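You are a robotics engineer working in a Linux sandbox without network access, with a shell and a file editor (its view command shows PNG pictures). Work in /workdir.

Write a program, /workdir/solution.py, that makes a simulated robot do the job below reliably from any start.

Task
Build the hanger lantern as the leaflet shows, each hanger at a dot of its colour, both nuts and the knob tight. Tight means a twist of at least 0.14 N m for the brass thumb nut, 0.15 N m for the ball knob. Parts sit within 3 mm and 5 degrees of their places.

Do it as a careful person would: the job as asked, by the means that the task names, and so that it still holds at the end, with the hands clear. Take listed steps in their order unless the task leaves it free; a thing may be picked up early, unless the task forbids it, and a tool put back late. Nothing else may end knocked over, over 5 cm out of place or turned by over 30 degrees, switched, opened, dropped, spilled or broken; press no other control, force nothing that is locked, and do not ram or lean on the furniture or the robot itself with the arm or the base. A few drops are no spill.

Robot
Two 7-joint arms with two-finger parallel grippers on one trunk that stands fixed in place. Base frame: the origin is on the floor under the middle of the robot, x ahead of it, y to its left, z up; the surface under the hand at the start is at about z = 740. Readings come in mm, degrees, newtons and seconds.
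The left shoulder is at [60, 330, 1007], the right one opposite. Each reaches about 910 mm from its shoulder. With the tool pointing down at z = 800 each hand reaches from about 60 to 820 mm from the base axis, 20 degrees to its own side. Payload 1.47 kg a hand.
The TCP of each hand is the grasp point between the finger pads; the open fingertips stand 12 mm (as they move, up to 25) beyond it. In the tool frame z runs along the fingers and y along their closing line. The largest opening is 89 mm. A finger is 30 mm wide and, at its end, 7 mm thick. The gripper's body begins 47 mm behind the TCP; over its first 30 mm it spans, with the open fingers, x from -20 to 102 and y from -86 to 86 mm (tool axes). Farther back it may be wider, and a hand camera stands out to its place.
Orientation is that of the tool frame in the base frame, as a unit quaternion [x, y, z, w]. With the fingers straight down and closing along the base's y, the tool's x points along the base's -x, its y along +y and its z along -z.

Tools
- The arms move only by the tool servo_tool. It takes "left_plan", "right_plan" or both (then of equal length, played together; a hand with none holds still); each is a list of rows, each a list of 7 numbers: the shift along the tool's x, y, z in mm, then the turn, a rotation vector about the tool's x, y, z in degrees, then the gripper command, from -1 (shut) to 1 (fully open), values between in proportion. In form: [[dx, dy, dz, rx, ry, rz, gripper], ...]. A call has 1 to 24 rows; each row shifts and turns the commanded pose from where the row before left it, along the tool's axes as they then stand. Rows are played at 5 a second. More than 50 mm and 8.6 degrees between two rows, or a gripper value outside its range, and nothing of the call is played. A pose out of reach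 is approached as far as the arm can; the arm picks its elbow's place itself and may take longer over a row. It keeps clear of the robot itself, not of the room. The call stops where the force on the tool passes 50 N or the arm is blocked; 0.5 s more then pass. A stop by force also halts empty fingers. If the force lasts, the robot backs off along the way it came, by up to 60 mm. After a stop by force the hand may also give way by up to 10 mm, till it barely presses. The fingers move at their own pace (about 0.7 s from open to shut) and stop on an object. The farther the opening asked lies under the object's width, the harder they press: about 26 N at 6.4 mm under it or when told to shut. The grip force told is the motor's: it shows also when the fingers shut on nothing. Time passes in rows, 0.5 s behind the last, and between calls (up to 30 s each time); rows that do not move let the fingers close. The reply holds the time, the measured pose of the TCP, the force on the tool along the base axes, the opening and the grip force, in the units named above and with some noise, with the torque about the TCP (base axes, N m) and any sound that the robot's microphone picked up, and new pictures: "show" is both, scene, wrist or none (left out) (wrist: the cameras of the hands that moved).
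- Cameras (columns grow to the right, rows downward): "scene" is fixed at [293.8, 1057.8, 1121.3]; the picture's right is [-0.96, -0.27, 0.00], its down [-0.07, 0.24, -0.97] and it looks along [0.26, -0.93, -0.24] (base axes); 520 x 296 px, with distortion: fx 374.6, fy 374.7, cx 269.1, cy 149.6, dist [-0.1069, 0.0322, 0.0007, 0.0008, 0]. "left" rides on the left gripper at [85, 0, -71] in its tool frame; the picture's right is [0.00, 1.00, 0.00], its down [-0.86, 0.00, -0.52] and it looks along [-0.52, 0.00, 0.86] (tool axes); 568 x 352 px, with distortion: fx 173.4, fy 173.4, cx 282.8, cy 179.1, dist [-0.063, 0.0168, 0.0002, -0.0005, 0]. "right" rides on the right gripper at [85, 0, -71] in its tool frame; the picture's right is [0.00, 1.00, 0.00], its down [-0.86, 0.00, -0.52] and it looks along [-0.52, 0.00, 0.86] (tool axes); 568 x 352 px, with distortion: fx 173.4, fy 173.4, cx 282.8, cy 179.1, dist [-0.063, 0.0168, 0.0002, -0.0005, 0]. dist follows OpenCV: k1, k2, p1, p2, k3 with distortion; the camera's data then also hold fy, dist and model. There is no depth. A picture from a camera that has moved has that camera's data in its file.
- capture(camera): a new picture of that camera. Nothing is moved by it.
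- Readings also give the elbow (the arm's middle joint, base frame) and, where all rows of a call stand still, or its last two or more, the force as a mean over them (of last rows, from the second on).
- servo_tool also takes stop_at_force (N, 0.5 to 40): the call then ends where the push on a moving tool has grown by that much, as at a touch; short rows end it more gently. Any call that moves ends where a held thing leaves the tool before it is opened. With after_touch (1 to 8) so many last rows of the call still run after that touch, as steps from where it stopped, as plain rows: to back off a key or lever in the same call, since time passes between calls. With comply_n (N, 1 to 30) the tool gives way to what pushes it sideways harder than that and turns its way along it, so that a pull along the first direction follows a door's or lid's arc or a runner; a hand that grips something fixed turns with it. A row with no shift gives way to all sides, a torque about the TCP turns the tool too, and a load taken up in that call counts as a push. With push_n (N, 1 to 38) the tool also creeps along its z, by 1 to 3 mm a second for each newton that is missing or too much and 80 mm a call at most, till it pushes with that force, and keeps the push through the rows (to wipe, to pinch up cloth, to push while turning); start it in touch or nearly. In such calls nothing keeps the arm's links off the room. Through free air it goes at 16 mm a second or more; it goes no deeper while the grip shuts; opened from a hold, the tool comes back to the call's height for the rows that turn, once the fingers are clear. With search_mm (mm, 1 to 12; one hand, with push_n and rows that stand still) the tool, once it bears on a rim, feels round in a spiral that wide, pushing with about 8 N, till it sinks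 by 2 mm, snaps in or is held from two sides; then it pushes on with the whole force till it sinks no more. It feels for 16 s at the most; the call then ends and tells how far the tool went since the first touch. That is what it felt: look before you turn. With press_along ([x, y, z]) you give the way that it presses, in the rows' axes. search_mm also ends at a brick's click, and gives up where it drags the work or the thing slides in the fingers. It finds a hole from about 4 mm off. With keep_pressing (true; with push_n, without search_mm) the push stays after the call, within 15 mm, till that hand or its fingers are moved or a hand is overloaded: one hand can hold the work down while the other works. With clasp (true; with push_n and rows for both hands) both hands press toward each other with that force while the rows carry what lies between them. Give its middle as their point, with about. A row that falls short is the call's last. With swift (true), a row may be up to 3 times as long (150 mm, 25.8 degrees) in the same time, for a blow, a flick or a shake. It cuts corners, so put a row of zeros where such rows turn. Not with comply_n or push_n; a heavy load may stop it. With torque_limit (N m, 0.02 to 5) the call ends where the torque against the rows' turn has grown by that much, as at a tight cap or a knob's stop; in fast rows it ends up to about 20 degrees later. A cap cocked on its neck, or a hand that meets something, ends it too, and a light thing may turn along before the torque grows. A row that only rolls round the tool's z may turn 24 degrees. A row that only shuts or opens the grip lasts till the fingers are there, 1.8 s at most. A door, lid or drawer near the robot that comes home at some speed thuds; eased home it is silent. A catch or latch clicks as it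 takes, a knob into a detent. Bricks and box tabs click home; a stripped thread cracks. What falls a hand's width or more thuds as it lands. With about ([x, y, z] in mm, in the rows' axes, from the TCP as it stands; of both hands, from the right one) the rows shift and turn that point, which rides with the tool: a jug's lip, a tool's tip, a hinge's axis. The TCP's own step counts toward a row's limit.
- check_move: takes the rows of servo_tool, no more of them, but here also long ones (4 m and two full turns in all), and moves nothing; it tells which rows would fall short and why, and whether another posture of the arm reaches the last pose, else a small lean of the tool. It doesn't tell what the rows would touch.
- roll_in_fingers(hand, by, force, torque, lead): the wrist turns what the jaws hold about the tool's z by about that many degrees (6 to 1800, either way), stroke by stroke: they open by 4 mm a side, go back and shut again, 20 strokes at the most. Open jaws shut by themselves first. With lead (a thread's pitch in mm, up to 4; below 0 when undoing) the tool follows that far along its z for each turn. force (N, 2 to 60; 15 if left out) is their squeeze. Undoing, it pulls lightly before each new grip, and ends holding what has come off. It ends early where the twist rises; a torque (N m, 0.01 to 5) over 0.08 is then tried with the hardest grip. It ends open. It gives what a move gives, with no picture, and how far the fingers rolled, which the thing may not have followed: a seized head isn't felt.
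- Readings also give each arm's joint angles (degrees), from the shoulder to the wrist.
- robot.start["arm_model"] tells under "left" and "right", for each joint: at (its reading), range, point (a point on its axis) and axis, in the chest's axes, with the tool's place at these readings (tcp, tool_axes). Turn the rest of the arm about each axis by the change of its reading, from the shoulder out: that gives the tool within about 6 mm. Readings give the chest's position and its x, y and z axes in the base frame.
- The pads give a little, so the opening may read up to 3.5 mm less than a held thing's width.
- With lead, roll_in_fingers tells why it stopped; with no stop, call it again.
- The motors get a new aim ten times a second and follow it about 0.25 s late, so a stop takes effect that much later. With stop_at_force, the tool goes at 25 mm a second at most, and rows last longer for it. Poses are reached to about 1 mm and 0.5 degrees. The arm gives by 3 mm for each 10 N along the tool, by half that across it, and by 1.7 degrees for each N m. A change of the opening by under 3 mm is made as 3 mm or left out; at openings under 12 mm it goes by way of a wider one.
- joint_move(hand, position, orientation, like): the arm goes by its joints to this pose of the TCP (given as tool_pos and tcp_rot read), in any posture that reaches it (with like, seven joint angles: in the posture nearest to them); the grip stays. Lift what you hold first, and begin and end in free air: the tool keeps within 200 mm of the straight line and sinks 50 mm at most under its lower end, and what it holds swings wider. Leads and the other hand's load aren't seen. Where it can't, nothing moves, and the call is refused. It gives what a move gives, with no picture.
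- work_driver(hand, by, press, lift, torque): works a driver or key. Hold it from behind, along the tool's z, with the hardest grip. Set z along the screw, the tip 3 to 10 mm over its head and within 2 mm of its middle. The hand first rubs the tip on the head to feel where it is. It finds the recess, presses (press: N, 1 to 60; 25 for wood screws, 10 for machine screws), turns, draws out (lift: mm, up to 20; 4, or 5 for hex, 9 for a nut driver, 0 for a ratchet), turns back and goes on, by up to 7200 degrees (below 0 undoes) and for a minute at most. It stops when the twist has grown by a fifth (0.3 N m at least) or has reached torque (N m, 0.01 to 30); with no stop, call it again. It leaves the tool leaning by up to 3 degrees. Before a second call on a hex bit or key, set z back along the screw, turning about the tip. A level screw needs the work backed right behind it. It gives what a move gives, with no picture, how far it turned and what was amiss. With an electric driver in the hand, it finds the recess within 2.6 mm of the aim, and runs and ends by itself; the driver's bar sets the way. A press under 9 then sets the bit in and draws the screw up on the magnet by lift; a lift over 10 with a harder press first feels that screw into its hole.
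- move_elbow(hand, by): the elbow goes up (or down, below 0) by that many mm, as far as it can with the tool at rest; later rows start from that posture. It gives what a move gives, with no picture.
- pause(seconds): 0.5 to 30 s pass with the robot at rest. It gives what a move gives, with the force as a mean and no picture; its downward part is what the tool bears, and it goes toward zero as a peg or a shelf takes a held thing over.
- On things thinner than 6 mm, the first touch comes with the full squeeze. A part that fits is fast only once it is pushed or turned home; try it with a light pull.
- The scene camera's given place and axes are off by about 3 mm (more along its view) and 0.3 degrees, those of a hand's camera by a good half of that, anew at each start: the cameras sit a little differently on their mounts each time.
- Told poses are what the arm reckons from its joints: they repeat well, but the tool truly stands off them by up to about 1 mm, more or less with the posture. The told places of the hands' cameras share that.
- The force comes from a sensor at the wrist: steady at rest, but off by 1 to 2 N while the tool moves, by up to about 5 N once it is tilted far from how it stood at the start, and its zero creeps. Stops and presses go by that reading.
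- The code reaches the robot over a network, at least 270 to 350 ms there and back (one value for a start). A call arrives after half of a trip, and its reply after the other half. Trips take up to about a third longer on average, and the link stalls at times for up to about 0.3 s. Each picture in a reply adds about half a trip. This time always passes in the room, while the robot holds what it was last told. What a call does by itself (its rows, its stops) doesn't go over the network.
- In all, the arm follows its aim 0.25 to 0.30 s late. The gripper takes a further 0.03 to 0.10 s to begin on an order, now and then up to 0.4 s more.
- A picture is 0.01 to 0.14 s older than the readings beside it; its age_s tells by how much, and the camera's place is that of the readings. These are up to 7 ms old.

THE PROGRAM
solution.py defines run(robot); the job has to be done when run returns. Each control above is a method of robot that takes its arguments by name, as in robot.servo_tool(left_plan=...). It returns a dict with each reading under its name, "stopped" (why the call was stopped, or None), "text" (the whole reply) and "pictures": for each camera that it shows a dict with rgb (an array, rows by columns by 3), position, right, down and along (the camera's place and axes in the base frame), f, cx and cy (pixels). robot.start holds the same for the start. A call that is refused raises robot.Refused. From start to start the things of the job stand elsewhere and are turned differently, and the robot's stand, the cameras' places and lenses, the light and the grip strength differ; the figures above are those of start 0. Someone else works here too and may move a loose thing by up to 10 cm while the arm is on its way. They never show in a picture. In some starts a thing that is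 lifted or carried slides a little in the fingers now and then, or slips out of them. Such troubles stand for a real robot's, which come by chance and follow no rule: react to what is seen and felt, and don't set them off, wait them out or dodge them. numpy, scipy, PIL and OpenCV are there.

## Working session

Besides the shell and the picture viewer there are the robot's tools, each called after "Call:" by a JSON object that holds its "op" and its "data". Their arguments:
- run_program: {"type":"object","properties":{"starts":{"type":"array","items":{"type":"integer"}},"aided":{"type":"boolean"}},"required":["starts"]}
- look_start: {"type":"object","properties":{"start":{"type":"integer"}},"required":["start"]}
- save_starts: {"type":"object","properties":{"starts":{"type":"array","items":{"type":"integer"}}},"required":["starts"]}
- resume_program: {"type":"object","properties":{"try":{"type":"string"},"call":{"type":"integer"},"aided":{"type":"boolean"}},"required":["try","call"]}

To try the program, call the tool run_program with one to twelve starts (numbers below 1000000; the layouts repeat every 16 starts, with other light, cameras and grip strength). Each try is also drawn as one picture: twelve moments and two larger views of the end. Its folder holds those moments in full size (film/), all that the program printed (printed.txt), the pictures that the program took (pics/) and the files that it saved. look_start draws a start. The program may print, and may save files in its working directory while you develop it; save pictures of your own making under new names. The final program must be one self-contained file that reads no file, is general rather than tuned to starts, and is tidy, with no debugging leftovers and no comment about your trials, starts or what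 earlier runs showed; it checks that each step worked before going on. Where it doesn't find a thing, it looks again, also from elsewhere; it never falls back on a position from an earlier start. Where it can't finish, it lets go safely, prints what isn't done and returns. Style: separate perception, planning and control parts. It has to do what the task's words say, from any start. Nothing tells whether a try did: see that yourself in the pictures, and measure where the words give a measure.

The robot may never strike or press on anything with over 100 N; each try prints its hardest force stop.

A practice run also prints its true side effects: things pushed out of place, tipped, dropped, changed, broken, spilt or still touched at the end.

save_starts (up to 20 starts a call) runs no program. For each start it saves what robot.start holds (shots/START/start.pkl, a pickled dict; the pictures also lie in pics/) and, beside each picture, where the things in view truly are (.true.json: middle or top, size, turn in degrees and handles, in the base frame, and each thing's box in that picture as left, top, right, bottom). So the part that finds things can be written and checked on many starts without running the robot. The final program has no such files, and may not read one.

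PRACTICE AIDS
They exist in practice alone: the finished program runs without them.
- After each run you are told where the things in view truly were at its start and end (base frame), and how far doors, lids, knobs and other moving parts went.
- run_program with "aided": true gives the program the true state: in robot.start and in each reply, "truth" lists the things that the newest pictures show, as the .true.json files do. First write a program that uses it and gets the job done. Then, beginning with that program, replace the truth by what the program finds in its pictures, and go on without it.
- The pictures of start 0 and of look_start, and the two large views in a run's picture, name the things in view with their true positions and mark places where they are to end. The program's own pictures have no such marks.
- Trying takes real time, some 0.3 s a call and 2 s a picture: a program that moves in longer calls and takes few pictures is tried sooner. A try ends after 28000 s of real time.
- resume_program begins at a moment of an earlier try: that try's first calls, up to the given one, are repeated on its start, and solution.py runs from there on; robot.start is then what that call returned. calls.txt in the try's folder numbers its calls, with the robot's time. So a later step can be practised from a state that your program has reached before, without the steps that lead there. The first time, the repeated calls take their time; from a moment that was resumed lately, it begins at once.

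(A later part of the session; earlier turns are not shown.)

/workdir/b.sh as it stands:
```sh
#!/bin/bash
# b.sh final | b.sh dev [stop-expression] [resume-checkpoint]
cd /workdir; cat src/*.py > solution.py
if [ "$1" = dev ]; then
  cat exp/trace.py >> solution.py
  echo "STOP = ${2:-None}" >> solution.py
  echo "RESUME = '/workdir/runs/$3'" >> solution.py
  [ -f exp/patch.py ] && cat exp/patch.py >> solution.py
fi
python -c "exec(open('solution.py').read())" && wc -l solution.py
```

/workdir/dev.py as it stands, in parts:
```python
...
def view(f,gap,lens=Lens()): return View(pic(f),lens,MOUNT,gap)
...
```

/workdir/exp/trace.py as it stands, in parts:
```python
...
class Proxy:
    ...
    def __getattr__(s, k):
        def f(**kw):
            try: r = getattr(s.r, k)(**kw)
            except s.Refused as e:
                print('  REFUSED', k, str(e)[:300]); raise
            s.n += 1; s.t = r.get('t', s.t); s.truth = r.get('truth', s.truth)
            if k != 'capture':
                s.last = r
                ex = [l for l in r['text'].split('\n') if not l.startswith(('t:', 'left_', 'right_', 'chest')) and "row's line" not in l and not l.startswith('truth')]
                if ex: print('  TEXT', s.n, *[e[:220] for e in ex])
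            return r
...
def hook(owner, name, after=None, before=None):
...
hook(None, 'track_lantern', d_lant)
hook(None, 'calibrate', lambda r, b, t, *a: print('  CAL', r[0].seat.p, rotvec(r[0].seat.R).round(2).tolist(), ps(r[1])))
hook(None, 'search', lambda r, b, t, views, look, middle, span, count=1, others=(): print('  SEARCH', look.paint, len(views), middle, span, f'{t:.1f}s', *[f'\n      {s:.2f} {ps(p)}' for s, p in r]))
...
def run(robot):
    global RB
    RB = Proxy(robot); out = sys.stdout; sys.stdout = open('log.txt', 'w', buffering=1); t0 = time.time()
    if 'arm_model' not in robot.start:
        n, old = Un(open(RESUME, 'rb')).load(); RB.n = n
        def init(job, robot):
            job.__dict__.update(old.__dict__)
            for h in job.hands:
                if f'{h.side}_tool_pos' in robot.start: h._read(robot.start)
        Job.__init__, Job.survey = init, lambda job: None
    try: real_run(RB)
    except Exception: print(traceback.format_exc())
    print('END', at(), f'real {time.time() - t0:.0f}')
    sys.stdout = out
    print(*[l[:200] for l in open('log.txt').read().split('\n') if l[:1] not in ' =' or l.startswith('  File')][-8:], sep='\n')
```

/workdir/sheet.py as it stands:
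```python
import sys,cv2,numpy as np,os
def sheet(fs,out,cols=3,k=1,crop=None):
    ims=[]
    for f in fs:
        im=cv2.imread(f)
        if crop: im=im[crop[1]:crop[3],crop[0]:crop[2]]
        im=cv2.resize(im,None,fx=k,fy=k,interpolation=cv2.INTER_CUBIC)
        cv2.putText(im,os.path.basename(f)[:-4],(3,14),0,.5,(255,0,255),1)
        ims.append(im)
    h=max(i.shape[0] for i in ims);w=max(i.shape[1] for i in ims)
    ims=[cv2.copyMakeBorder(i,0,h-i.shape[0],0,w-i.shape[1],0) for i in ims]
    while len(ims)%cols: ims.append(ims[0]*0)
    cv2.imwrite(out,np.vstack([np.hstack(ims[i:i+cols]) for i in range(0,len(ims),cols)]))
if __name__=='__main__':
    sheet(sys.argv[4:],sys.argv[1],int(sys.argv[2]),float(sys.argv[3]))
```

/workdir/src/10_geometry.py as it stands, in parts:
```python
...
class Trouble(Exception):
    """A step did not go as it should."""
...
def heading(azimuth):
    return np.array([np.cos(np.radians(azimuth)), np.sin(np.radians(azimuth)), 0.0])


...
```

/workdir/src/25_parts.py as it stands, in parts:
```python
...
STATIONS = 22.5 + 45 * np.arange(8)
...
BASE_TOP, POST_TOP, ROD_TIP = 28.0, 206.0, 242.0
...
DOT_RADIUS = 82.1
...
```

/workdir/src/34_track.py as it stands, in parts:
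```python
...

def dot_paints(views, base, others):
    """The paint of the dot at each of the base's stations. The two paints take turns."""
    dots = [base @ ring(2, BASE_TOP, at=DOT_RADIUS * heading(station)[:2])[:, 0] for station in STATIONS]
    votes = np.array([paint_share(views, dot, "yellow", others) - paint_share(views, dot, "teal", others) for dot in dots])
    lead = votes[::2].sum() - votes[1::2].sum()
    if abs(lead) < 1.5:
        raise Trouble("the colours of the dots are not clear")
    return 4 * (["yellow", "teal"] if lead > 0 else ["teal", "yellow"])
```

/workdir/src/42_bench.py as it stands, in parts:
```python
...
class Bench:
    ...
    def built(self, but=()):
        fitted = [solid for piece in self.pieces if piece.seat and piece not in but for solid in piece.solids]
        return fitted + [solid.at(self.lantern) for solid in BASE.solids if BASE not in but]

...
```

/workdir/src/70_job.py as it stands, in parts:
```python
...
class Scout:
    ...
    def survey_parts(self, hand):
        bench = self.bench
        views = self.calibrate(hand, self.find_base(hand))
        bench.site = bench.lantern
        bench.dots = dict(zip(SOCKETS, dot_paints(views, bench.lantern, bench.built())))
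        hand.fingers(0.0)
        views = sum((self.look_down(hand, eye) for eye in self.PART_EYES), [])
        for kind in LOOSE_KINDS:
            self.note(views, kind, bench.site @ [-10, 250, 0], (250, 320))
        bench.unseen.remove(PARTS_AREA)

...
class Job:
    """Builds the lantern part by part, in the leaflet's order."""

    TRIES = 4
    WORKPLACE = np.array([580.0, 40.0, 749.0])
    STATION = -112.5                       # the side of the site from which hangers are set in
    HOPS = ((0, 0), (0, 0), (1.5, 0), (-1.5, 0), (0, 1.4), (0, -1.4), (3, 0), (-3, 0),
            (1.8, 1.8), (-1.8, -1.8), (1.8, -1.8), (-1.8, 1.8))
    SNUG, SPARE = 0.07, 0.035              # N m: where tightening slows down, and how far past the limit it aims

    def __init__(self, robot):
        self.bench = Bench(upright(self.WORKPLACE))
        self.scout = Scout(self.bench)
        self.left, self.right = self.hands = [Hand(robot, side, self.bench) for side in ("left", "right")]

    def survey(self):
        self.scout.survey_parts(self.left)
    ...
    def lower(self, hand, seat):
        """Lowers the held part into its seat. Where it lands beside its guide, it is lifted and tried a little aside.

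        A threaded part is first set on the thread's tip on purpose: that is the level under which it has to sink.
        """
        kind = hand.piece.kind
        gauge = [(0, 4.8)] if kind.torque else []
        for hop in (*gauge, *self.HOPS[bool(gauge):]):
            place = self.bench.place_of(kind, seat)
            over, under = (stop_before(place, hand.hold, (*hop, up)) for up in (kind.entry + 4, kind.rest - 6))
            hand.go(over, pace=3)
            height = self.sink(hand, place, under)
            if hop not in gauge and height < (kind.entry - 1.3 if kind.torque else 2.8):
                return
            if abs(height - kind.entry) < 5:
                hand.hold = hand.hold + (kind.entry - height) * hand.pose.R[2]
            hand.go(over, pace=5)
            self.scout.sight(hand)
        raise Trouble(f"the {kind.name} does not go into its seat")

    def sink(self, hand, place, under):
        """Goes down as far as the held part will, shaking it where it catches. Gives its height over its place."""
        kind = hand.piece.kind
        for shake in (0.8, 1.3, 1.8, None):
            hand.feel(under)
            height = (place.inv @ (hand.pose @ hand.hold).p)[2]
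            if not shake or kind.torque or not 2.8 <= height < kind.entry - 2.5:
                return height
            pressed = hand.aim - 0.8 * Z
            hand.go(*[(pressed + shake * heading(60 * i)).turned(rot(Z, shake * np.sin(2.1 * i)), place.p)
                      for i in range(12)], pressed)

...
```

```bash
cd /workdir && cat runs/016_start0/log.txt | cut -c1-200; ls runs/016_start0/pics; python sheet.py v/a.png 3 1 runs/016_start[01]/pics/00[1-9]_left.png
```

```text
   #1 2s jm l p[ 519.7  198.7 1074.4] e[ 0.1  0.4 -0.2] F[ 0.1 -0.2  0.3] Tz-0.01 gap88.7 q [9, 13, 0, 83, 12, 100, -140]
   #2 2s look left off [0.5 0.5 0.3]
  SEARCH wood 1 [580.  40. 749.] (220, 220) 0.5s 
      0.55 [568.4   2.  747.6] y0.1 t0.0
  TEXT 3 left joints allow a turn about the tool's z of: [30.0, -320.0]
   #3 4s play1 l p[ 519.7  198.6 1074.6] e[0.1 0.3 0. ] F[0.3 0.  0.2] Tz0.00 gap24.9
   #4 6s jm l p[ 526.8   12.7 1046.3] e[ 0.5  0.8 -0.5] F[ 0.  -0.1  0. ] Tz-0.01 gap24.9 q [33, 9, 2, 95, -3, 67, -134]
   #5 6s look left off [-0.1  0.   0. ]
   #6 9s jm l p[ 588.2  141.4 1105.5] e[0.2 0.1 0.4] F[-0.4 -1.1  0.2] Tz0.03 gap24.9 q [1, 16, 0, 85, 46, 88, -116]
   #7 10s jm l p[588.3 141.6 995.5] e[0.3 0.3 0.4] F[-0.2 -0.6  0.1] Tz0.02 gap24.9 q [2, 18, 1, 98, 48, 76, -126]
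   #8 10s look left off [0.7 0.  0. ]
  CAL [ 0.3  0.2 -1.6] [-0.2, 0.18, 0.14] [567.9   4.  749.6] y0.1 t0.1
Stopped, as the colours of the dots are not clear. Not done: 1 x candle not fitted, 1 x sleeve not fitted, 2 x bead not fitted, 1 x disc not fitted, 2 x nut not fitted, 4 x yellow hanger not fitted, 4
END #8 10s real 13
000_left.json
000_left.png
000_right.json
000_right.png
000_scene.json
000_scene.png
002_left.json
002_left.png
006_left.json
006_left.png
009_left.json
009_left.png
```

View /workdir/v/a.png

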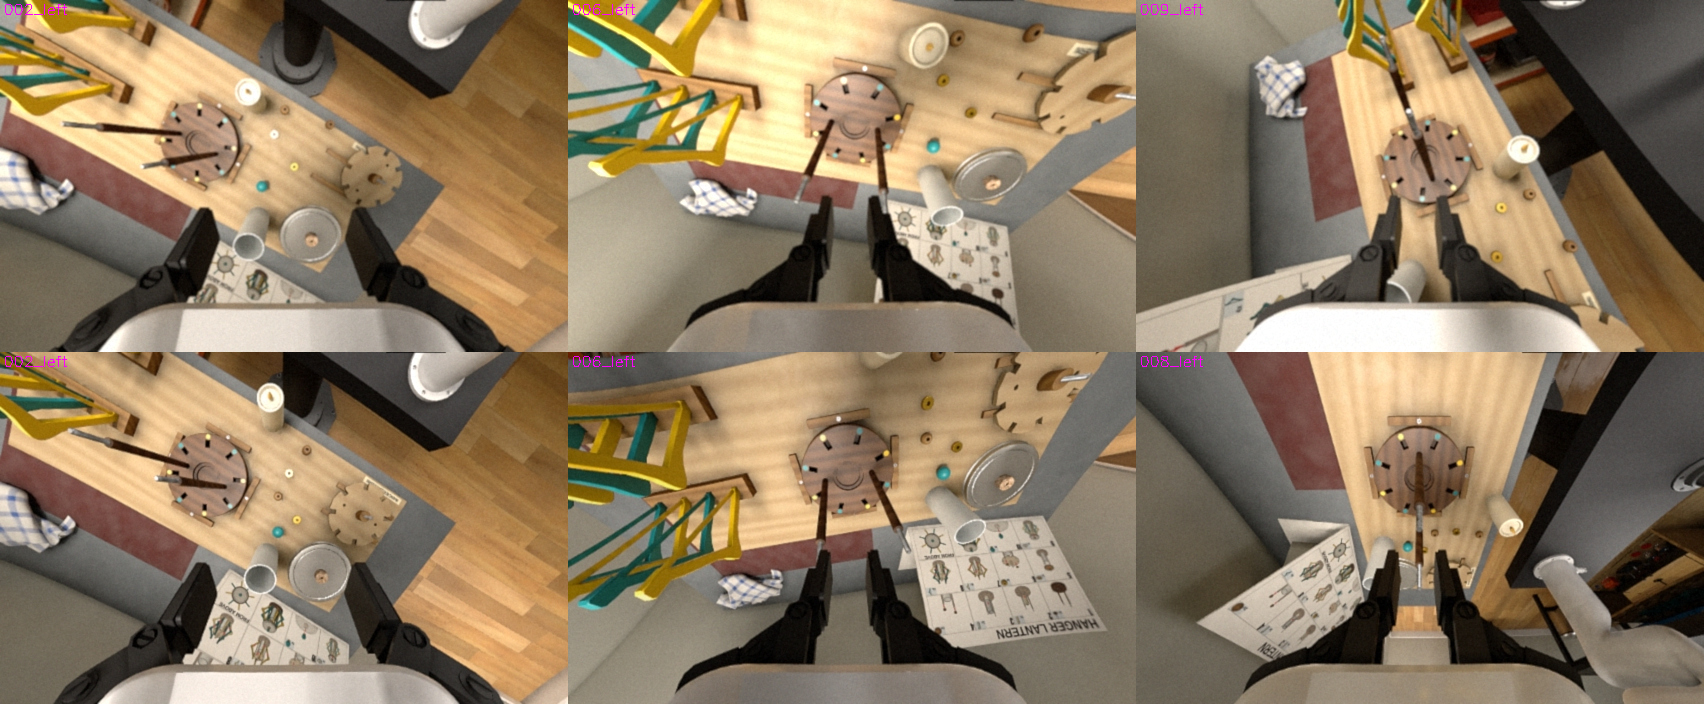

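```bash
cd /workdir && cat runs/016_start0/calls.txt && python - <<'E'
p='/workdir/src/34_track.py';s=open(p).read()
i=s.index('def dot_paints')
s=s[:i]+'''def dot_paints(views, base):
    """The paint of the dot at each of the base's stations. Yellow and teal take turns, and yellow is the redder."""
    dots = base @ [DOT_RADIUS * heading(station) + BASE_TOP * Z for station in STATIONS]
    colours = [np.concatenate([view.colours(dots[first::2]) for view in views]) + 8 for first in (0, 1)]
    even, odd = (np.median(np.log(some[:, 0] / some[:, 2])) for some in colours)
    if not abs(even - odd) > 0.15:
        raise Trouble("the colours of the dots are not clear")
    return 4 * (["yellow", "teal"] if even > odd else ["teal", "yellow"])
'''
open(p,'w').write(s)
p='/workdir/src/70_job.py';s=open(p).read()
s=s.replace('dot_paints(views, bench.lantern, bench.built())','dot_paints(views, bench.lantern)')
open(p,'w').write(s)
p='/workdir/exp/trace.py';s=open(p).read()
s=s.replace("'right_', 'chest'))","'right_', 'chest', 'left joints', 'right joints'))")
s=s.replace("hook(None, 'calibrate'","hook(None, 'dot_paints', lambda r, *a: print('  DOTS', r[:2]))\nhook(None, 'calibrate'")
open(p,'w').write(s)
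E
./b.sh dev "lambda j: len(j.bench.fitted(DISCS))"
```

```text
1 1.6 s joint_move
2 1.9 s capture
3 4.1 s servo_tool
4 6.0 s joint_move
5 6.3 s capture
6 8.7 s joint_move
7 9.9 s joint_move
8 10.3 s capture
1747 solution.py
```

Call:
{"op": "run_program", "data": {"starts": [0], "aided": true}}

```text
start 0: the program ran to its end; ended at 304 s after 158 calls; force stops 0; side effects: none; picture: runs/017_start0/film.png
truly, at the start (base frame, mm): battery candle middle [425.0, 74.0, 799.0], turned -23.0 degrees; frosted sleeve middle [667.0, 210.0, 816.0], turned -90.0 degrees; wooden bead middle [405.0, 138.0, 757.0], turned 82.0 degrees; wooden bead middle [381.0, 244.0, 757.0], turned -171.0 degrees; slotted disc middle [434.0, 399.0, 790.0], turned -18.0 degrees; yellow hanger middle [453.0, -220.0, 877.0], turned 0.0 degrees; teal hanger middle [453.0, -275.0, 877.0], turned 0.0 degrees; yellow hanger middle [453.0, -330.0, 877.0], turned 0.0 degrees; teal hanger middle [453.0, -385.0, 877.0], turned 0.0 degrees; yellow hanger middle [593.0, -220.0, 877.0], turned 0.0 degrees; teal hanger middle [593.0, -275.0, 877.0], turned 0.0 degrees; yellow hanger middle [593.0, -330.0, 877.0], turned 0.0 degrees; teal hanger middle [593.0, -385.0, 877.0], turned 0.0 degrees; tin lid middle [642.0, 353.0, 766.0], turned -90.0 degrees; brass thumb nut middle [506.0, 222.0, 755.0], turned 137.0 degrees; brass thumb nut middle [464.0, 144.0, 755.0], turned -61.0 degrees
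truly, at the end (base frame, mm): battery candle middle [567.0, 4.0, 815.0], turned 97.0 degrees; frosted sleeve middle [566.0, 5.0, 838.0], turned -105.0 degrees; wooden bead middle [567.0, 51.0, 963.0], turned 173.0 degrees; slotted disc middle [566.0, 5.0, 1004.0], turned -90.0 degrees; yellow hanger middle [453.0, -220.0, 877.0], turned 0.0 degrees; teal hanger middle [453.0, -275.0, 877.0], turned 0.0 degrees; yellow hanger middle [453.0, -330.0, 877.0], turned 0.0 degrees; teal hanger middle [453.0, -385.0, 877.0], turned 0.0 degrees; yellow hanger middle [593.0, -220.0, 877.0], turned 0.0 degrees; teal hanger middle [593.0, -275.0, 877.0], turned 0.0 degrees; yellow hanger middle [593.0, -330.0, 877.0], turned 0.0 degrees; teal hanger middle [593.0, -385.0, 877.0], turned 0.0 degrees; tin lid middle [642.0, 353.0, 766.0], turned -90.0 degrees; brass thumb nut middle [506.0, 222.0, 755.0], turned 137.0 degrees; brass thumb nut middle [464.0, 144.0, 755.0], turned -61.0 degrees; ball knob middle [585.0, 178.0, 764.0], turned 95.0 degrees
Stopped, as dev stop. Not done: 2 x nut not fitted, 4 x yellow hanger not fitted, 4 x teal hanger not fitted, 1 x lid not fitted, 1 x knob not fitted.
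END #157 304s real 398
```

```bash
cd /workdir && cat > lg.sh <<'E'
#!/bin/bash
# lg.sh run [from-call] [to-call] : compact log
awk -v a=${2:-0} -v b=${3:-99999} '{if (match($0,/#[0-9]+/)) n=substr($0,RSTART+1,RLENGTH-1)+0; if (n>=a && n<=b) print}' runs/$1/log.txt | sed 's/  */ /g; s/\[ /[/g' | cut -c1-210
E
chmod +x lg.sh; ./lg.sh 017_start0 | grep -v -E " (jm|play[0-9]+|look) "; grep -c . runs/017_start0/calls.txt; grep REFUSED runs/017_start0/log.txt
```

```text
 SEARCH wood 1 [580. 40. 749.] (220, 220) 0.6s 
 0.55 [568.4 2. 747.7] y0.1 t0.0
 CAL [0.2 0.2 -1.7] [-0.2, 0.19, 0.15] [567.9 4. 749.8] y0.0 t0.1
 DOTS ['yellow', 'teal']
 SEARCH pale 4 [557.7 254. 749.8] (250, 320) 1.3s 
 0.50 [667.9 209.3 749. ] y-0.0 t0.0
 SEARCH pale 4 [557.7 254. 749.8] (250, 320) 1.1s 
 0.47 [425.6 73.2 748.6] y-0.0 t0.0
 SEARCH pale 4 [557.7 254. 749.8] (250, 320) 1.2s 
 0.49 [644.2 352.7 748.8] y-0.0 t0.2
 SEARCH wood 4 [557.7 254. 749.8] (250, 320) 2.2s 
 0.60 [434.2 397.8 758.4] y72.0 t0.1
 SEARCH teal 4 [557.7 254. 749.8] (250, 320) 0.6s 
 0.59 [585.6 177.4 749.5] y-0.0 t0.0
 SEARCH brass 4 [557.7 254. 749.8] (250, 320) 1.3s 
 0.45 [464.7 143.4 749.7] y0.0 t0.0 
 0.42 [506.7 220.9 749. ] y-0.0 t0.0
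 SEARCH wood 4 [557.7 254. 749.8] (250, 320) 1.9s 
 0.50 [381.6 242.7 749.9] y-0.0 t0.0 
 0.48 [405.8 137.4 749.4] y0.0 t0.0
 CAL [-1. 1.9 -3.8] [0.03, 0.03, 0.12] [568.9 5. 749.2] y0.0 t0.1
 SEARCH yellow 2 [508.1 -306. 749.8] (170, 140) 0.8s 
 0.55 [413.6 -220. 753.8] y0.0 t1.3 
 0.52 [556. -219. 752.7] y-0.2 t0.7 
 0.48 [555.3 -330.6 754.3] y0.5 t0.8 
 0.48 [414.4 -329.9 753.5] y-0.0 t1.2
 SEARCH teal 2 [508.1 -306. 749.8] (170, 140) 0.7s 
 0.55 [414.5 -275. 753.9] y-0.3 t1.2 
 0.53 [554.5 -385.5 753.4] y0.1 t1.0 
 0.52 [553.9 -274.8 753.1] y-0.1 t1.1 
 0.51 [414.1 -385.4 752.2] y-0.2 t1.2
== #27 49s add candle
 SEARCH pale 2 [425.6 73.2 749.8] 30 0.2s 
 0.40 [424.7 72.8 749.1] y-0.0 t0.0
 PLAN left az-120 l55 c23 [3, 23, 0, 116, 48, 79, -143] 3.7s
 - #33 62s take candle
 measure candle [425.7 73. 748.7] y0.0 t0.0 d [1. 0.2 -0.5] like 0.54
 truth battery candle [425.0, 74.0, 799.0] -23.0 0 [749.0, 849.0]
 hold [-46.8 0. 57.2] d [0.2 0. 0.1] rot [-0. -0.1 -0.1] sup 0.66 world [425.7 73.3 786.5] y-0.0 t0.3
 truth battery candle [425.0, 74.0, 837.0] -23.0 0 [787.0, 887.0]
 - #42 85s bring
 PLAN left az-0 l55 c15 [65, 30, 0, 127, 83, -49, -28] 0.0s
 REFUSED joint_move it found no way there; nothing moved
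 hold [-46.6 0. 57.4] d [0.1 0. 0.2] rot [0. 0.1 0.1] sup 0.65 world [488.9 5.4 791.3] y119.9 t0.2
 truth battery candle [489.0, 6.0, 843.0] 97.0 1 [793.0, 893.0]
 lantern [566.8 4.3 748.4] y0.1 t0.4 top [567.9 5.4 988.4] play [0. 0.] 0.0 sup 0.67
 hold [-46.7 0.2 57.5] d [-0. 0.1 0. ] rot [-0.1 -0. -0. ] sup 0.69 world [567.5 4.5 782.9] y119.9 t0.3
 truth battery candle [568.0, 6.0, 835.0] 97.0 0 [785.0, 885.0]
 lantern [566.8 3.8 748.9] y0.2 t0.4 top [568. 4.8 988.9] play [0. 0.] 0.0 sup 0.57
 - #50 103s lower
 #52 108s TOUCH11 l p[547.3 3.9 834.2] e[0.3 -0.2 0. ] F[-0.9 -1.7 0. ] Tz0.20 gap44.4
 HEIGHT -2.0
 - #54 112s confirm candle
 lantern [566.6 4.1 748.8] y0.1 t0.4 top [567.7 5.3 988.8] play [0. 0.] 0.0 sup 0.64
 measure candle [567.3 3.5 763.1] y120.1 t0.4 d [0.6 -0.7 -1.7] like 0.53
 truth battery candle [568.0, 5.0, 815.0] 97.0 0 [765.0, 865.0]
== #55 112s add sleeve
 SEARCH pale 2 [667.9 209.3 749.8] 30 0.2s 
 0.45 [667.5 208.4 748.6] y0.0 t0.0
 PLAN left az15 l78 c25 [38, 43, 0, 130, 54, -74, -6] 3.7s
 - #61 121s take sleeve
 measure sleeve [667.2 209.9 747.9] y-0.0 t0.0 d [-0.2 1.5 -0.6] like 0.48
 truth frosted sleeve [667.0, 210.0, 816.0] -90.0 0 [749.0, 884.0]
 hold [-109.6 0.6 42.5] d [0.2 0.6 0.1] rot [-0.1 -0.3 -0.3] sup 0.63 world [667.3 209.1 786.2] y0.1 t0.2
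 truth frosted sleeve [667.0, 210.0, 854.0] -90.0 0 [787.0, 922.0]
 - #71 142s bring
 PLAN left az0 l78 c18 [67, 23, 0, 129, 75, -69, -28] 0.0s
 hold [-109.7 0.6 42.8] d [-0.1 -0. 0.3] rot [0. 0.1 0. ] sup 0.62 world [488.1 5.6 890.8] y-14.7 t0.4
 truth frosted sleeve [488.0, 6.0, 959.0] -105.0 0 [892.0, 1027.0]
 lantern [566.4 4.3 748.9] y0.0 t0.2 top [566.4 5. 988.9] play [0. 0.] 0.0 sup 0.40
 hold [-109.7 0.6 42.8] d [0. -0. -0.] rot [0. 0. -0.] sup 0.62 world [566.2 4.6 890.7] y-14.7 t0.4
 truth frosted sleeve [566.0, 6.0, 959.0] -105.0 0 [891.0, 1027.0]
 lantern [567. 4.1 748.8] y0.5 t0.1 top [567.3 4. 988.8] play [0. 0.] 0.0 sup 0.31
 hold [-109.7 0.5 42.7] d [-0. -0.1 -0.1] rot [0. -0.1 0. ] sup 0.61 world [566.8 4.2 784. ] y-14.7 t0.2
 truth frosted sleeve [567.0, 4.0, 852.0] -105.0 0 [785.0, 920.0]
 lantern [566.4 4.2 748.6] y-0.1 t0.1 top [566. 4. 988.6] play [0. 0.] 0.0 sup 0.32
 - #78 160s lower
 #80 165s TOUCH8 l p[547.2 4.4 886.2] e[0.5 0.2 0.1] F[-0.1 -2. 0.3] Tz0.27 gap58.0
 HEIGHT -0.4
 - #82 169s confirm sleeve
 lantern [567.1 4.5 747.5] y0.0 t0.4 top [568. 6. 987.5] play [0. 0.] 0.0 sup 0.53
 measure sleeve [566.1 4.6 769.8] y-15.0 t0.4 d [-1.1 -0.1 0.3] like 0.47
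 truth frosted sleeve [566.0, 5.0, 838.0] -105.0 0 [771.0, 906.0]
== #83 169s add bead
 SEARCH wood 2 [405.8 137.4 749.8] 30 0.5s 
 0.57 [405.2 137.1 749.9] y0.0 t0.0
 PLAN left az-30 l0 c9 [29, 1, 0, 143, 0, 36, -1] 1.0s
 - #90 181s take bead
 measure bead [405.8 137.1 750.1] y0.0 t0.0 d [0.5 0.1 0.1] like 0.52
 truth wooden bead [405.0, 138.0, 757.0] 82.0 0 [749.0, 765.0]
 hold [0. 0. 26.9] d [-0. 0. 0.] rot [0. -0.3 -0. ] sup 0.31 world [405.7 136.7 787.8] y0.1 t0.4
 truth wooden bead [405.0, 138.0, 795.0] 82.0 0 [787.0, 803.0]
 - #97 193s bring
 PLAN left az-30 l0 c4 [36, 33, 0, 60, 0, 86, 6] 0.0s
 hold [-0. 0. 26.9] d [-0. 0. -0.] rot [-0. -0.1 0. ] sup 0.40 world [567.9 -40.3 1008.2] y0.0 t0.5
 truth wooden bead [568.0, -39.0, 1015.0] 82.0 1 [1007.0, 1023.0]
 lantern [565.7 4.6 748.4] y-0.1 t0.1 top [566.1 5. 988.4] play [0. 0.] 0.0 sup 0.50
 hold [0.1 -0. 26.9] d [0.1 -0. -0. ] rot [0. -0.1 0. ] sup 0.37 world [566. -40.6 996. ] y0.1 t0.2
 truth wooden bead [566.0, -40.0, 1003.0] 82.0 1 [995.0, 1011.0]
 lantern [565.7 4.5 748.4] y0.1 t0.2 top [566.4 5.1 988.4] play [0. 0.] 0.0 sup 0.51
 - #102 201s lower
 #104 205s TOUCH24 l p[566.1 -41. 1017. ] e[-0.2 -0.3 0.1] F[-0.1 -0.7 -0.4] Tz0.00 gap20.9
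 HEIGHT 35.5
 hold [0.5 -0. 26.5] d [0.4 -0. 0. ] rot [0. -0. -0.] sup 0.34 world [567. -41.5 995.7] y0.1 t0.2
 truth wooden bead [566.0, -40.0, 1002.0] 82.0 1 [994.0, 1010.0]
 lantern [565.5 3.9 748.4] y-0.3 t0.3 top [566.4 4.6 988.4] play [0. 0.] 0.0 sup 0.52
 #108 213s TOUCH24 l p[565.6 -41.3 983.1] e[0.1 -0.2 0.1] F[-0.4 -0.2 0.7] Tz0.00 gap20.9
 HEIGHT 2.1
 - #110 217s confirm bead
 lantern [565.2 4. 748.3] y-0.6 t0.2 top [565.6 4.7 988.3] play [0. 0.] 0.0 sup 0.50
 measure bead [564.7 -41. 954.7] y-0.6 t0.2 d [-0.4 0.4 0.2] like 0.31
 truth wooden bead [566.0, -40.0, 963.0] 82.0 0 [955.0, 971.0]
== #111 217s add bead
 SEARCH wood 2 [381.6 242.7 749.8] 30 0.7s 
 0.56 [381.1 243.4 749.4] y0.0 t0.0
 PLAN left az-15 l-0 c10 [15, -11, 0, 156, 0, 35, 0] 1.1s
 - #117 227s take bead
 measure bead [381.7 243.3 749.7] y0.0 t0.0 d [0.6 -0. 0.2] like 0.51
 truth wooden bead [381.0, 244.0, 757.0] -171.0 0 [749.0, 765.0]
 hold [-0.2 0. 26.8] d [-0. 0. 0.] rot [-0. -0.2 0. ] sup 0.41 world [380.9 243.5 787.9] y0.1 t0.1
 truth wooden bead [380.0, 244.0, 795.0] -171.0 0 [787.0, 803.0]
 - #124 240s bring
 PLAN left az-31 l0 c4 [29, 20, 0, 80, 0, 80, -2] 0.0s
 hold [-0.2 0. 26.8] d [0.1 0. -0. ] rot [-0. 0. -0.] sup 0.43 world [566.3 50.6 1008. ] y-15.6 t0.2
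 truth wooden bead [566.0, 52.0, 1015.0] 173.0 0 [1007.0, 1023.0]
 lantern [565.5 3.6 749.3] y-0.5 t0.2 top [566.1 4. 989.3] play [0. 0.] 0.0 sup 0.53
 hold [-0.2 0. 26.7] d [-0. 0. -0.] rot [-0. -0. 0.] sup 0.43 world [566.7 50. 996.5] y-15.6 t0.2
 truth wooden bead [566.0, 51.0, 1004.0] 173.0 0 [996.0, 1012.0]
 lantern [565.7 3.6 749.6] y-0.4 t0.3 top [566.4 4.4 989.6] play [0. 0.] 0.0 sup 0.55
 - #129 247s lower
 #131 255s TOUCH24 l p[566.8 50.1 982.6] e[-0.1 -0.1 -0. ] F[-0.5 0. 0.4] Tz0.00 gap20.9
 HEIGHT 0.5
 - #133 258s confirm bead
 lantern [565.7 3.7 749.5] y-0.4 t0.2 top [566.3 4.2 989.5] play [0. 0.] 0.0 sup 0.54
 measure bead [566.3 50.5 955.6] y-15.4 t0.2 d [-0.3 0.4 0.3] like 0.37
 truth wooden bead [567.0, 51.0, 963.0] 173.0 0 [955.0, 971.0]
== #134 258s add disc
 SEARCH wood 2 [434.2 397.8 749.8] 30 0.9s 
 0.62 [434.7 397.8 758.5] y72.0 t0.2
 PLAN left az12 l0 c5 [-10, -7, 0, 144, 0, 43, 2] 0.4s
 - #140 269s take disc
 measure disc [434. 398.2 757.5] y72.1 t0.3 d [-0.8 0.3 -1.1] like 0.64
 truth slotted disc [434.0, 399.0, 790.0] -18.0 0 [757.0, 823.0]
 hold [0.3 0.1 35.7] d [0. 0.1 -0. ] rot [-0.2 -0.1 -0.1] sup 0.55 world [434.9 397.8 795.4] y72.1 t0.3
 truth slotted disc [434.0, 399.0, 828.0] -18.0 0 [795.0, 861.0]
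 - #147 281s bring
 PLAN left az-61 l0 c3 [28, 7, 0, 96, 0, 77, -33] 0.0s
 hold [0.4 0. 35.7] d [0.1 -0. -0. ] rot [-0. 0.1 -0. ] sup 0.63 world [517.7 92.2 1007.2] y-0.4 t0.2
 truth slotted disc [518.0, 93.0, 1040.0] -90.0 0 [1006.0, 1073.0]
 lantern [565.8 4.2 750.3] y-0.5 t0.1 top [566.2 4.3 990.3] play [0. 0.] 0.0 sup 0.63
 hold [0.4 0.1 35.7] d [-0. 0. -0.] rot [-0. 0.1 -0. ] sup 0.60 world [566.3 4.6 997.2] y-0.4 t0.3
 truth slotted disc [567.0, 5.0, 1029.0] -91.0 0 [996.0, 1063.0]
 lantern [565.6 4. 750.2] y-0.6 t0.0 top [565.7 4. 990.2] play [0. 0.] 0.0 sup 0.51
 - #152 293s lower
 #154 299s TOUCH16 l p[565.2 5. 1007.3] e[-0.3 0.8 0. ] F[-0.8 -0.3 0.2] Tz0.00 gap23.5
 HEIGHT -0.5
 - #156 304s confirm disc
 lantern [565.4 3.8 749.8] y-0.3 t0.2 top [566. 4.2 989.8] play [-0.3 0.3] -0.1 sup 0.41 0.55
 measure disc [565.6 4.4 971.8] y-0.4 t0.2 d [-0. -0. 0.] like 0.55
 truth slotted disc [566.0, 5.0, 1004.0] -90.0 0 [971.0, 1037.0]
Stopped, as dev stop. Not done: 2 x nut not fitted, 4 x yellow hanger not fitted, 4 x teal hanger not fitted, 1 x lid not fitted, 1 x knob not fitted.
END #157 304s real 398
157
  REFUSED joint_move it found no way there; nothing moved
```

```bash
cd /workdir && sed -i 's/else 2.8):/else self.SEATED):/; s/not 2.8 <= height/not self.SEATED <= height/; s/^    SNUG, SPARE = 0.07/    SEATED = 3.3\n    SNUG, SPARE = 0.07/' src/70_job.py && ls runs/017_start0/*.pkl && ./b.sh dev "lambda j: len(j.bench.fitted(YELLOWS))>1" 017_start0/ck_157.pkl
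```

```text
runs/017_start0/ck_111.pkl
runs/017_start0/ck_134.pkl
runs/017_start0/ck_157.pkl
runs/017_start0/ck_27.pkl
runs/017_start0/ck_55.pkl
runs/017_start0/ck_83.pkl
1748 solution.py
```

Call:
{"op": "resume_program", "data": {"try": "017_start0", "call": 157, "aided": true}}

```text
start 0: the program ran to its end; ended at 443 s after 83 calls; force stops 0; side effects: none; picture: runs/018_start0/film.png
truly, at the start (base frame, mm): battery candle middle [425.0, 74.0, 799.0], turned -23.0 degrees; frosted sleeve middle [667.0, 210.0, 816.0], turned -90.0 degrees; wooden bead middle [405.0, 138.0, 757.0], turned 82.0 degrees; wooden bead middle [381.0, 244.0, 757.0], turned -171.0 degrees; slotted disc middle [434.0, 399.0, 790.0], turned -18.0 degrees; yellow hanger middle [453.0, -220.0, 877.0], turned 0.0 degrees; teal hanger middle [453.0, -275.0, 877.0], turned 0.0 degrees; yellow hanger middle [453.0, -330.0, 877.0], turned 0.0 degrees; teal hanger middle [453.0, -385.0, 877.0], turned 0.0 degrees; yellow hanger middle [593.0, -220.0, 877.0], turned 0.0 degrees; teal hanger middle [593.0, -275.0, 877.0], turned 0.0 degrees; yellow hanger middle [593.0, -330.0, 877.0], turned 0.0 degrees; teal hanger middle [593.0, -385.0, 877.0], turned 0.0 degrees; tin lid middle [642.0, 353.0, 766.0], turned -90.0 degrees; brass thumb nut middle [506.0, 222.0, 755.0], turned 137.0 degrees; brass thumb nut middle [464.0, 144.0, 755.0], turned -61.0 degrees
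truly, at the end (base frame, mm): battery candle middle [567.0, 4.0, 815.0], turned 96.0 degrees; frosted sleeve middle [566.0, 4.0, 838.0], turned -105.0 degrees; wooden bead middle [567.0, 51.0, 963.0], turned 173.0 degrees; slotted disc middle [566.0, 5.0, 1004.0], turned -91.0 degrees; yellow hanger middle [453.0, -220.0, 877.0], turned 0.0 degrees; teal hanger middle [453.0, -275.0, 877.0], turned 0.0 degrees; yellow hanger middle [453.0, -330.0, 877.0], turned 0.0 degrees; teal hanger middle [453.0, -385.0, 877.0], turned 0.0 degrees; yellow hanger middle [593.0, -220.0, 877.0], turned 0.0 degrees; teal hanger middle [593.0, -275.0, 877.0], turned 0.0 degrees; yellow hanger middle [593.0, -330.0, 877.0], turned 0.0 degrees; teal hanger middle [593.0, -385.0, 877.0], turned 0.0 degrees; tin lid middle [642.0, 353.0, 766.0], turned -90.0 degrees; brass thumb nut middle [506.0, 222.0, 755.0], turned 137.0 degrees; brass thumb nut middle [464.0, 144.0, 755.0], turned -61.0 degrees; ball knob middle [585.0, 178.0, 764.0], turned 95.0 degrees
Trying again, as no candle is to be seen.
Trying again, as no candle is to be seen.
Trying again, as no candle is to be seen.
Stopped, as no candle is to be seen. Not done: 1 x candle not fitted, 1 x sleeve not fitted, 2 x bead not fitted, 1 x disc not fitted, 2 x nut not fitted, 4 x yellow hanger not fitted, 4 x teal hanger
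END #83 442s real 161
```

```bash
cd /workdir && head -5 runs/018_start0/log.txt | cut -c1-200; head -3 runs/018_start0/calls.txt; tail -3 runs/017_start0/calls.txt; sed -i "s/if 'arm_model' not in robot.start:/if RESUME.endswith('pkl'):\n        print('START KEYS', list(robot.start)[:4], robot.start.get('t'))/" exp/trace.py;  ./b.sh dev "lambda j: len(j.bench.fitted(YELLOWS))>1" 017_start0/ck_157.pkl
```

```text
   #1 299s jm l p[ 420.6  198.7 1074.4] e[ 0.2  0.4 -0.2] F[-0.8 -0.9  0. ] Tz0.05 gap29.9 q [18, -34, 0, 136, 4, 59, -14]
   #2 299s look left off [ 0.8 -0.  -0.2]
  SEARCH wood 1 [580.  40. 749.] (220, 220) 1.9s 
      0.36 [568.7   4.5 747.7] y-0.3 t0.0
   #3 302s play1 l p[ 420.9  198.3 1074.5] e[ 0.5 -0.  -0.1] F[-0.4 -0.6 -0.4] Tz0.03 gap24.9
1 1.5 s joint_move
2 1.9 s capture
3 4.4 s servo_tool
155 300.6 s servo_tool
156 303.7 s servo_tool
157 304.0 s capture
1749 solution.py
```

Call:
{"op": "resume_program", "data": {"try": "017_start0", "call": 157, "aided": true}}

```text
start 0: the program ran to its end; ended at 822 s after 204 calls; force stops 0; side effects: none; picture: runs/019_start0/film.png
truly, at the start (base frame, mm): battery candle middle [425.0, 74.0, 799.0], turned -23.0 degrees; frosted sleeve middle [667.0, 210.0, 816.0], turned -90.0 degrees; wooden bead middle [405.0, 138.0, 757.0], turned 82.0 degrees; wooden bead middle [381.0, 244.0, 757.0], turned -171.0 degrees; slotted disc middle [434.0, 399.0, 790.0], turned -18.0 degrees; yellow hanger middle [453.0, -220.0, 877.0], turned 0.0 degrees; teal hanger middle [453.0, -275.0, 877.0], turned 0.0 degrees; yellow hanger middle [453.0, -330.0, 877.0], turned 0.0 degrees; teal hanger middle [453.0, -385.0, 877.0], turned 0.0 degrees; yellow hanger middle [593.0, -220.0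, 877.0], turned 0.0 degrees; teal hanger middle [593.0, -275.0, 877.0], turned 0.0 degrees; yellow hanger middle [593.0, -330.0, 877.0], turned 0.0 degrees; teal hanger middle [593.0, -385.0, 877.0], turned 0.0 degrees; tin lid middle [642.0, 353.0, 766.0], turned -90.0 degrees; brass thumb nut middle [506.0, 222.0, 755.0], turned 137.0 degrees; brass thumb nut middle [464.0, 144.0, 755.0], turned -61.0 degrees
truly, at the end (base frame, mm): battery candle middle [566.0, 6.0, 815.0], turned 80.0 degrees; frosted sleeve middle [566.0, 6.0, 838.0], turned -121.0 degrees; wooden bead middle [579.0, 51.0, 963.0], turned 158.0 degrees; slotted disc middle [567.0, 7.0, 1004.0], turned -106.0 degrees; yellow hanger middle [453.0, -220.0, 877.0], turned 0.0 degrees; teal hanger middle [453.0, -275.0, 877.0], turned 0.0 degrees; yellow hanger middle [453.0, -330.0, 877.0], turned 0.0 degrees; teal hanger middle [453.0, -385.0, 877.0], turned 0.0 degrees; yellow hanger middle [593.0, -220.0, 877.0], turned 0.0 degrees; teal hanger middle [593.0, -275.0, 877.0], turned 0.0 degrees; yellow hanger middle [593.0, -330.0, 877.0], turned 0.0 degrees; teal hanger middle [593.0, -385.0, 877.0], turned 0.0 degrees; tin lid middle [643.0, 353.0, 766.0], turned -90.0 degrees; brass thumb nut middle [579.0, 51.0, 986.0], turned 80.0 degrees; brass thumb nut middle [554.0, -38.0, 986.0], turned 125.0 degrees; ball knob middle [585.0, 178.0, 764.0], turned 95.0 degrees
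  File "solution.py", line 1696, in g
  File "solution.py", line 1591, in tighten
  File "solution.py", line 1696, in g
  File "solution.py", line 1552, in confirm
  File "solution.py", line 869, in place_of
  File "solution.py", line 77, in __matmul__
ValueError: matmul: Input operand 0 does not have enough dimensions (has 0, gufunc core with signature (n?,k),(k,m?)->(n?,m?) requires 1)
END #361 821s real 1270
```

```bash
cd /workdir && ./lg.sh 019_start0 157 | grep -v -E " (jm|look) " | awk '/twist/{printf "%s ", $2; next} /play/{next} {print}' | cut -c1-400
```

```text
== #157 0s add nut
 SEARCH brass 2 [464.7 143.4 749.8] 30 0.2s 
 0.60 [464. 143.1 750.3] y-0.0 t0.0
 PLAN left az-30 l-0 c8 [25, 9, 0, 133, 0, 38, -5] 2.9s
 - #163 304s take nut
 measure nut [464.3 143.1 750.1] y-0.0 t0.0 d [0.4 0. -0.2] like 0.50
 truth brass thumb nut [464.0, 144.0, 755.0] -61.0 0 [749.0, 761.0]
 hold [-0.3 -0. 26.9] d [-0.1 -0. 0. ] rot [0. 0.2 -0. ] sup 0.41 world [463.6 143.4 788.4] y0.1 t0.3
 truth brass thumb nut [463.0, 144.0, 793.0] -62.0 0 [787.0, 799.0]
 - #171 318s bring
 PLAN left az-45 l-0 c3 [36, 34, 0, 58, 0, 88, -9] 0.0s
 hold [-0.3 -0.1 26.9] d [-0. -0.1 0. ] rot [0. 0.2 0. ] sup 0.38 world [566.3 -41.9 1010.2] y-15.1 t0.2
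 truth brass thumb nut [566.0, -41.0, 1015.0] -77.0 0 [1009.0, 1021.0]
 hold [-0.2 -0.1 26.9] d [0.1 0. 0. ] rot [-0. 0.1 -0. ] sup 0.31 world [565.4 -42.5 996.5] y-15.6 t0.3
 truth brass thumb nut [565.0, -41.0, 1001.0] -77.0 0 [995.0, 1007.0]
 - #177 328s lower
 #179 332s TOUCH7 l p[563. -45.9 1018.9] e[0.4 -0.1 0.1] F[-0.3 -0.3 0.3] Tz0.01 gap19.7
 HEIGHT 11.8
 hold [-0.8 -0.1 27.3] d [-0.6 -0. -0. ] rot [-0. 0.2 0. ] sup 0.33 world [562.4 -45.2 995.3] y-15.6 t0.5
 truth brass thumb nut [563.0, -45.0, 1001.0] -77.0 0 [994.0, 1007.0]
 #183 338s TOUCH7 l p[566.5 -43.1 1013.7] e[0. -0.1 0.1] F[-0.6 -0.1 -0.1] Tz-0.01 gap19.7
 HEIGHT 6.4
 - #187 344s confirm nut
 measure nut [565. -42.8 988.5] y-15.4 t0.1 d [-1. -0.8 -0.3] like 0.38
 truth brass thumb nut [566.0, -42.0, 992.0] -173.0 0 [986.0, 998.0]
== #188 344s tighten nut
 PLAN left az-30 l0 c2 [36, 35, 0, 55, 0, 90, 6] 0.4s
-0.000 0.000 -0.020 -0.000 0.000 -0.030 -0.020 -0.020 -0.010 -0.020 -0.000 -0.010 -0.030 -0.020 -0.021 -0.010 -0.010 -0.020 0.060 0.030 0.040 0.060 0.010 0.060 0.040 0.117 -0.010 0.038 0.019 0.019 0.080 0.040 0.068 0.081 0.041 0.019 0.010 0.079 0.020 0.020 0.071 0.099 0.079 0.079 0.029 0.041 0.098 0.067 0.069 0.040 0.092 0.110 0.109 0.090 0.048 0.041 0.089 0.097 0.098 0.030 0.030 0.100 0.108 0.099
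 measure nut [564. -40.5 980.5] y-21.4 t0.3 d [-0.9 0.8 -0.2] like 0.38
 truth brass thumb nut [564.0, -40.0, 986.0] 134.0 0 [980.0, 992.0]
== #275 574s add nut
 SEARCH brass 2 [506.7 220.9 749.8] 30 0.1s 
 0.59 [506.5 221.2 750. ] y-0.0 t0.0
 PLAN left az-15 l-0 c8 [14, 11, 0, 130, 0, 39, -1] 2.9s
 - #282 583s take nut
 measure nut [506.4 220.9 749.9] y0.0 t0.0 d [-0.2 -0.3 -0.1] like 0.45
 truth brass thumb nut [506.0, 222.0, 755.0] 137.0 0 [749.0, 761.0]
 hold [0.3 -0.1 27.5] d [0.2 -0.1 0. ] rot [-0. -0.1 0. ] sup 0.34 world [507.2 220.7 787.4] y-0.1 t0.1
 truth brass thumb nut [506.0, 222.0, 793.0] 136.0 0 [787.0, 799.0]
 - #290 599s bring
 PLAN left az-51 l-0 c3 [28, 23, 0, 76, 0, 82, -23] 0.0s
 hold [0.3 0. 27.5] d [0. 0.1 -0. ] rot [-0. 0.1 0. ] sup 0.29 world [575.1 51.1 1010.8] y-36.3 t0.1
 truth brass thumb nut [575.0, 52.0, 1016.0] 100.0 0 [1010.0, 1022.0]
 hold [0.3 -0. 27.5] d [0. -0. 0.] rot [0. -0.1 -0. ] sup 0.29 world [575.7 49.9 996.5] y-36.3 t0.1
 truth brass thumb nut [576.0, 51.0, 1001.0] 100.0 0 [995.0, 1008.0]
 - #295 609s lower
 #297 614s TOUCH7 l p[571.7 46.8 1019.4] e[0.4 -0.3 -0.1] F[-0.5 -0.3 -0.1] Tz0.00 gap20.0
 HEIGHT 11.8
 hold [-0. -0.1 27.8] d [-0.3 -0. -0.1] rot [0. -0.1 -0. ] sup 0.28 world [571.6 46.8 994.8] y-36.3 t0.2
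 truth brass thumb nut [572.0, 48.0, 1000.0] 100.0 0 [994.0, 1006.0]
 #301 619s TOUCH7 l p[574.4 50.2 1014.2] e[-0.8 0.4 -0. ] F[-0.7 -0.1 -0.1] Tz0.01 gap20.0
 HEIGHT 6.5
 - #305 626s confirm nut
 measure nut [573.6 49.7 988.5] y-36.6 t0.2 d [-2. -0.4 -0.2] like 0.45
 truth brass thumb nut [575.0, 51.0, 992.0] 4.0 0 [986.0, 998.0]
== #306 626s tighten nut
 PLAN left az-30 l0 c5 [28, 23, 0, 73, 0, 84, -2] 0.3s
0.010 0.001 0.010 0.010 0.020 0.020 0.022 0.020 0.002 0.021 0.021 0.032 -0.010 -0.009 -0.000 0.011 -0.008 0.010 -0.010 0.020 -0.000 -0.010 0.020 -0.051 0.019 0.060 0.010 0.020 -0.050 0.020 -0.041 0.030 -0.001 -0.021 0.030 0.000 0.040  - #348 800s confirm nut
 measure nut None d None like 0.09
 truth brass thumb nut [579.0, 51.0, 986.0] 80.0 0 [980.0, 992.0]
 measure nut None d None like 0.08
 truth brass thumb nut [579.0, 51.0, 986.0] 80.0 0 [980.0, 992.0]
Trying again, as the nut is not in its place.
== #353 806s tighten nut
 PLAN left az-30 l0 c7 [29, 22, 0, 75, 0, 83, -1] 0.3s
0.010 -0.000  - #360 821s confirm nut
Traceback (most recent call last):
 File "solution.py", line 1743, in run
 try: real_run(RB)
 ~~~~~~~~^^^^
 File "solution.py", line 1649, in run
 while job.advance():
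 ~~~~~~~~~~~^^
 File "solution.py", line 1730, in advance
 return real_advance(job)
 File "solution.py", line 1433, in advance
 self.persist(*(self.tighten, slack[0]) if slack else (self.add, kind))
 ~~~~~~~~~~~~^^^^^^^^^^^^^^^^^^^^^^^^^^^^^^^^^^^^^^^^^^^^^^^^^^^^^^^^^^
 File "solution.py", line 1440, in persist
 return step(subject)
 File "solution.py", line 1696, in g
 t = time.process_time(); r = f(*a, **k)
 ~^^^^^^^^^
 File "solution.py", line 1591, in tighten
 self.confirm(hand, piece)
 ~~~~~~~~~~~~^^^^^^^^^^^^^
 File "solution.py", line 1696, in g
 t = time.process_time(); r = f(*a, **k)
 ~^^^^^^^^^
 File "solution.py", line 1552, in confirm
 piece.pose = self.bench.place_of(kind, piece.seat) + kind.rest * (not piece.tight) * Z
 ~~~~~~~~~~~~~~~~~~~^^^^^^^^^^^^^^^^^^
 File "solution.py", line 869, in place_of
 File "solution.py", line 77, in __matmul__
 return np.asarray(other, float) @ self.R.T + self.p
 ~~~~~~~~~~~~~~~~~~~~~~~~~^~~~~~~~~~
ValueError: matmul: Input operand 0 does not have enough dimensions (has 0, gufunc core with signature (n?,k),(k,m?)->(n?,m?) requires 1)

END #361 821s real 1270
```

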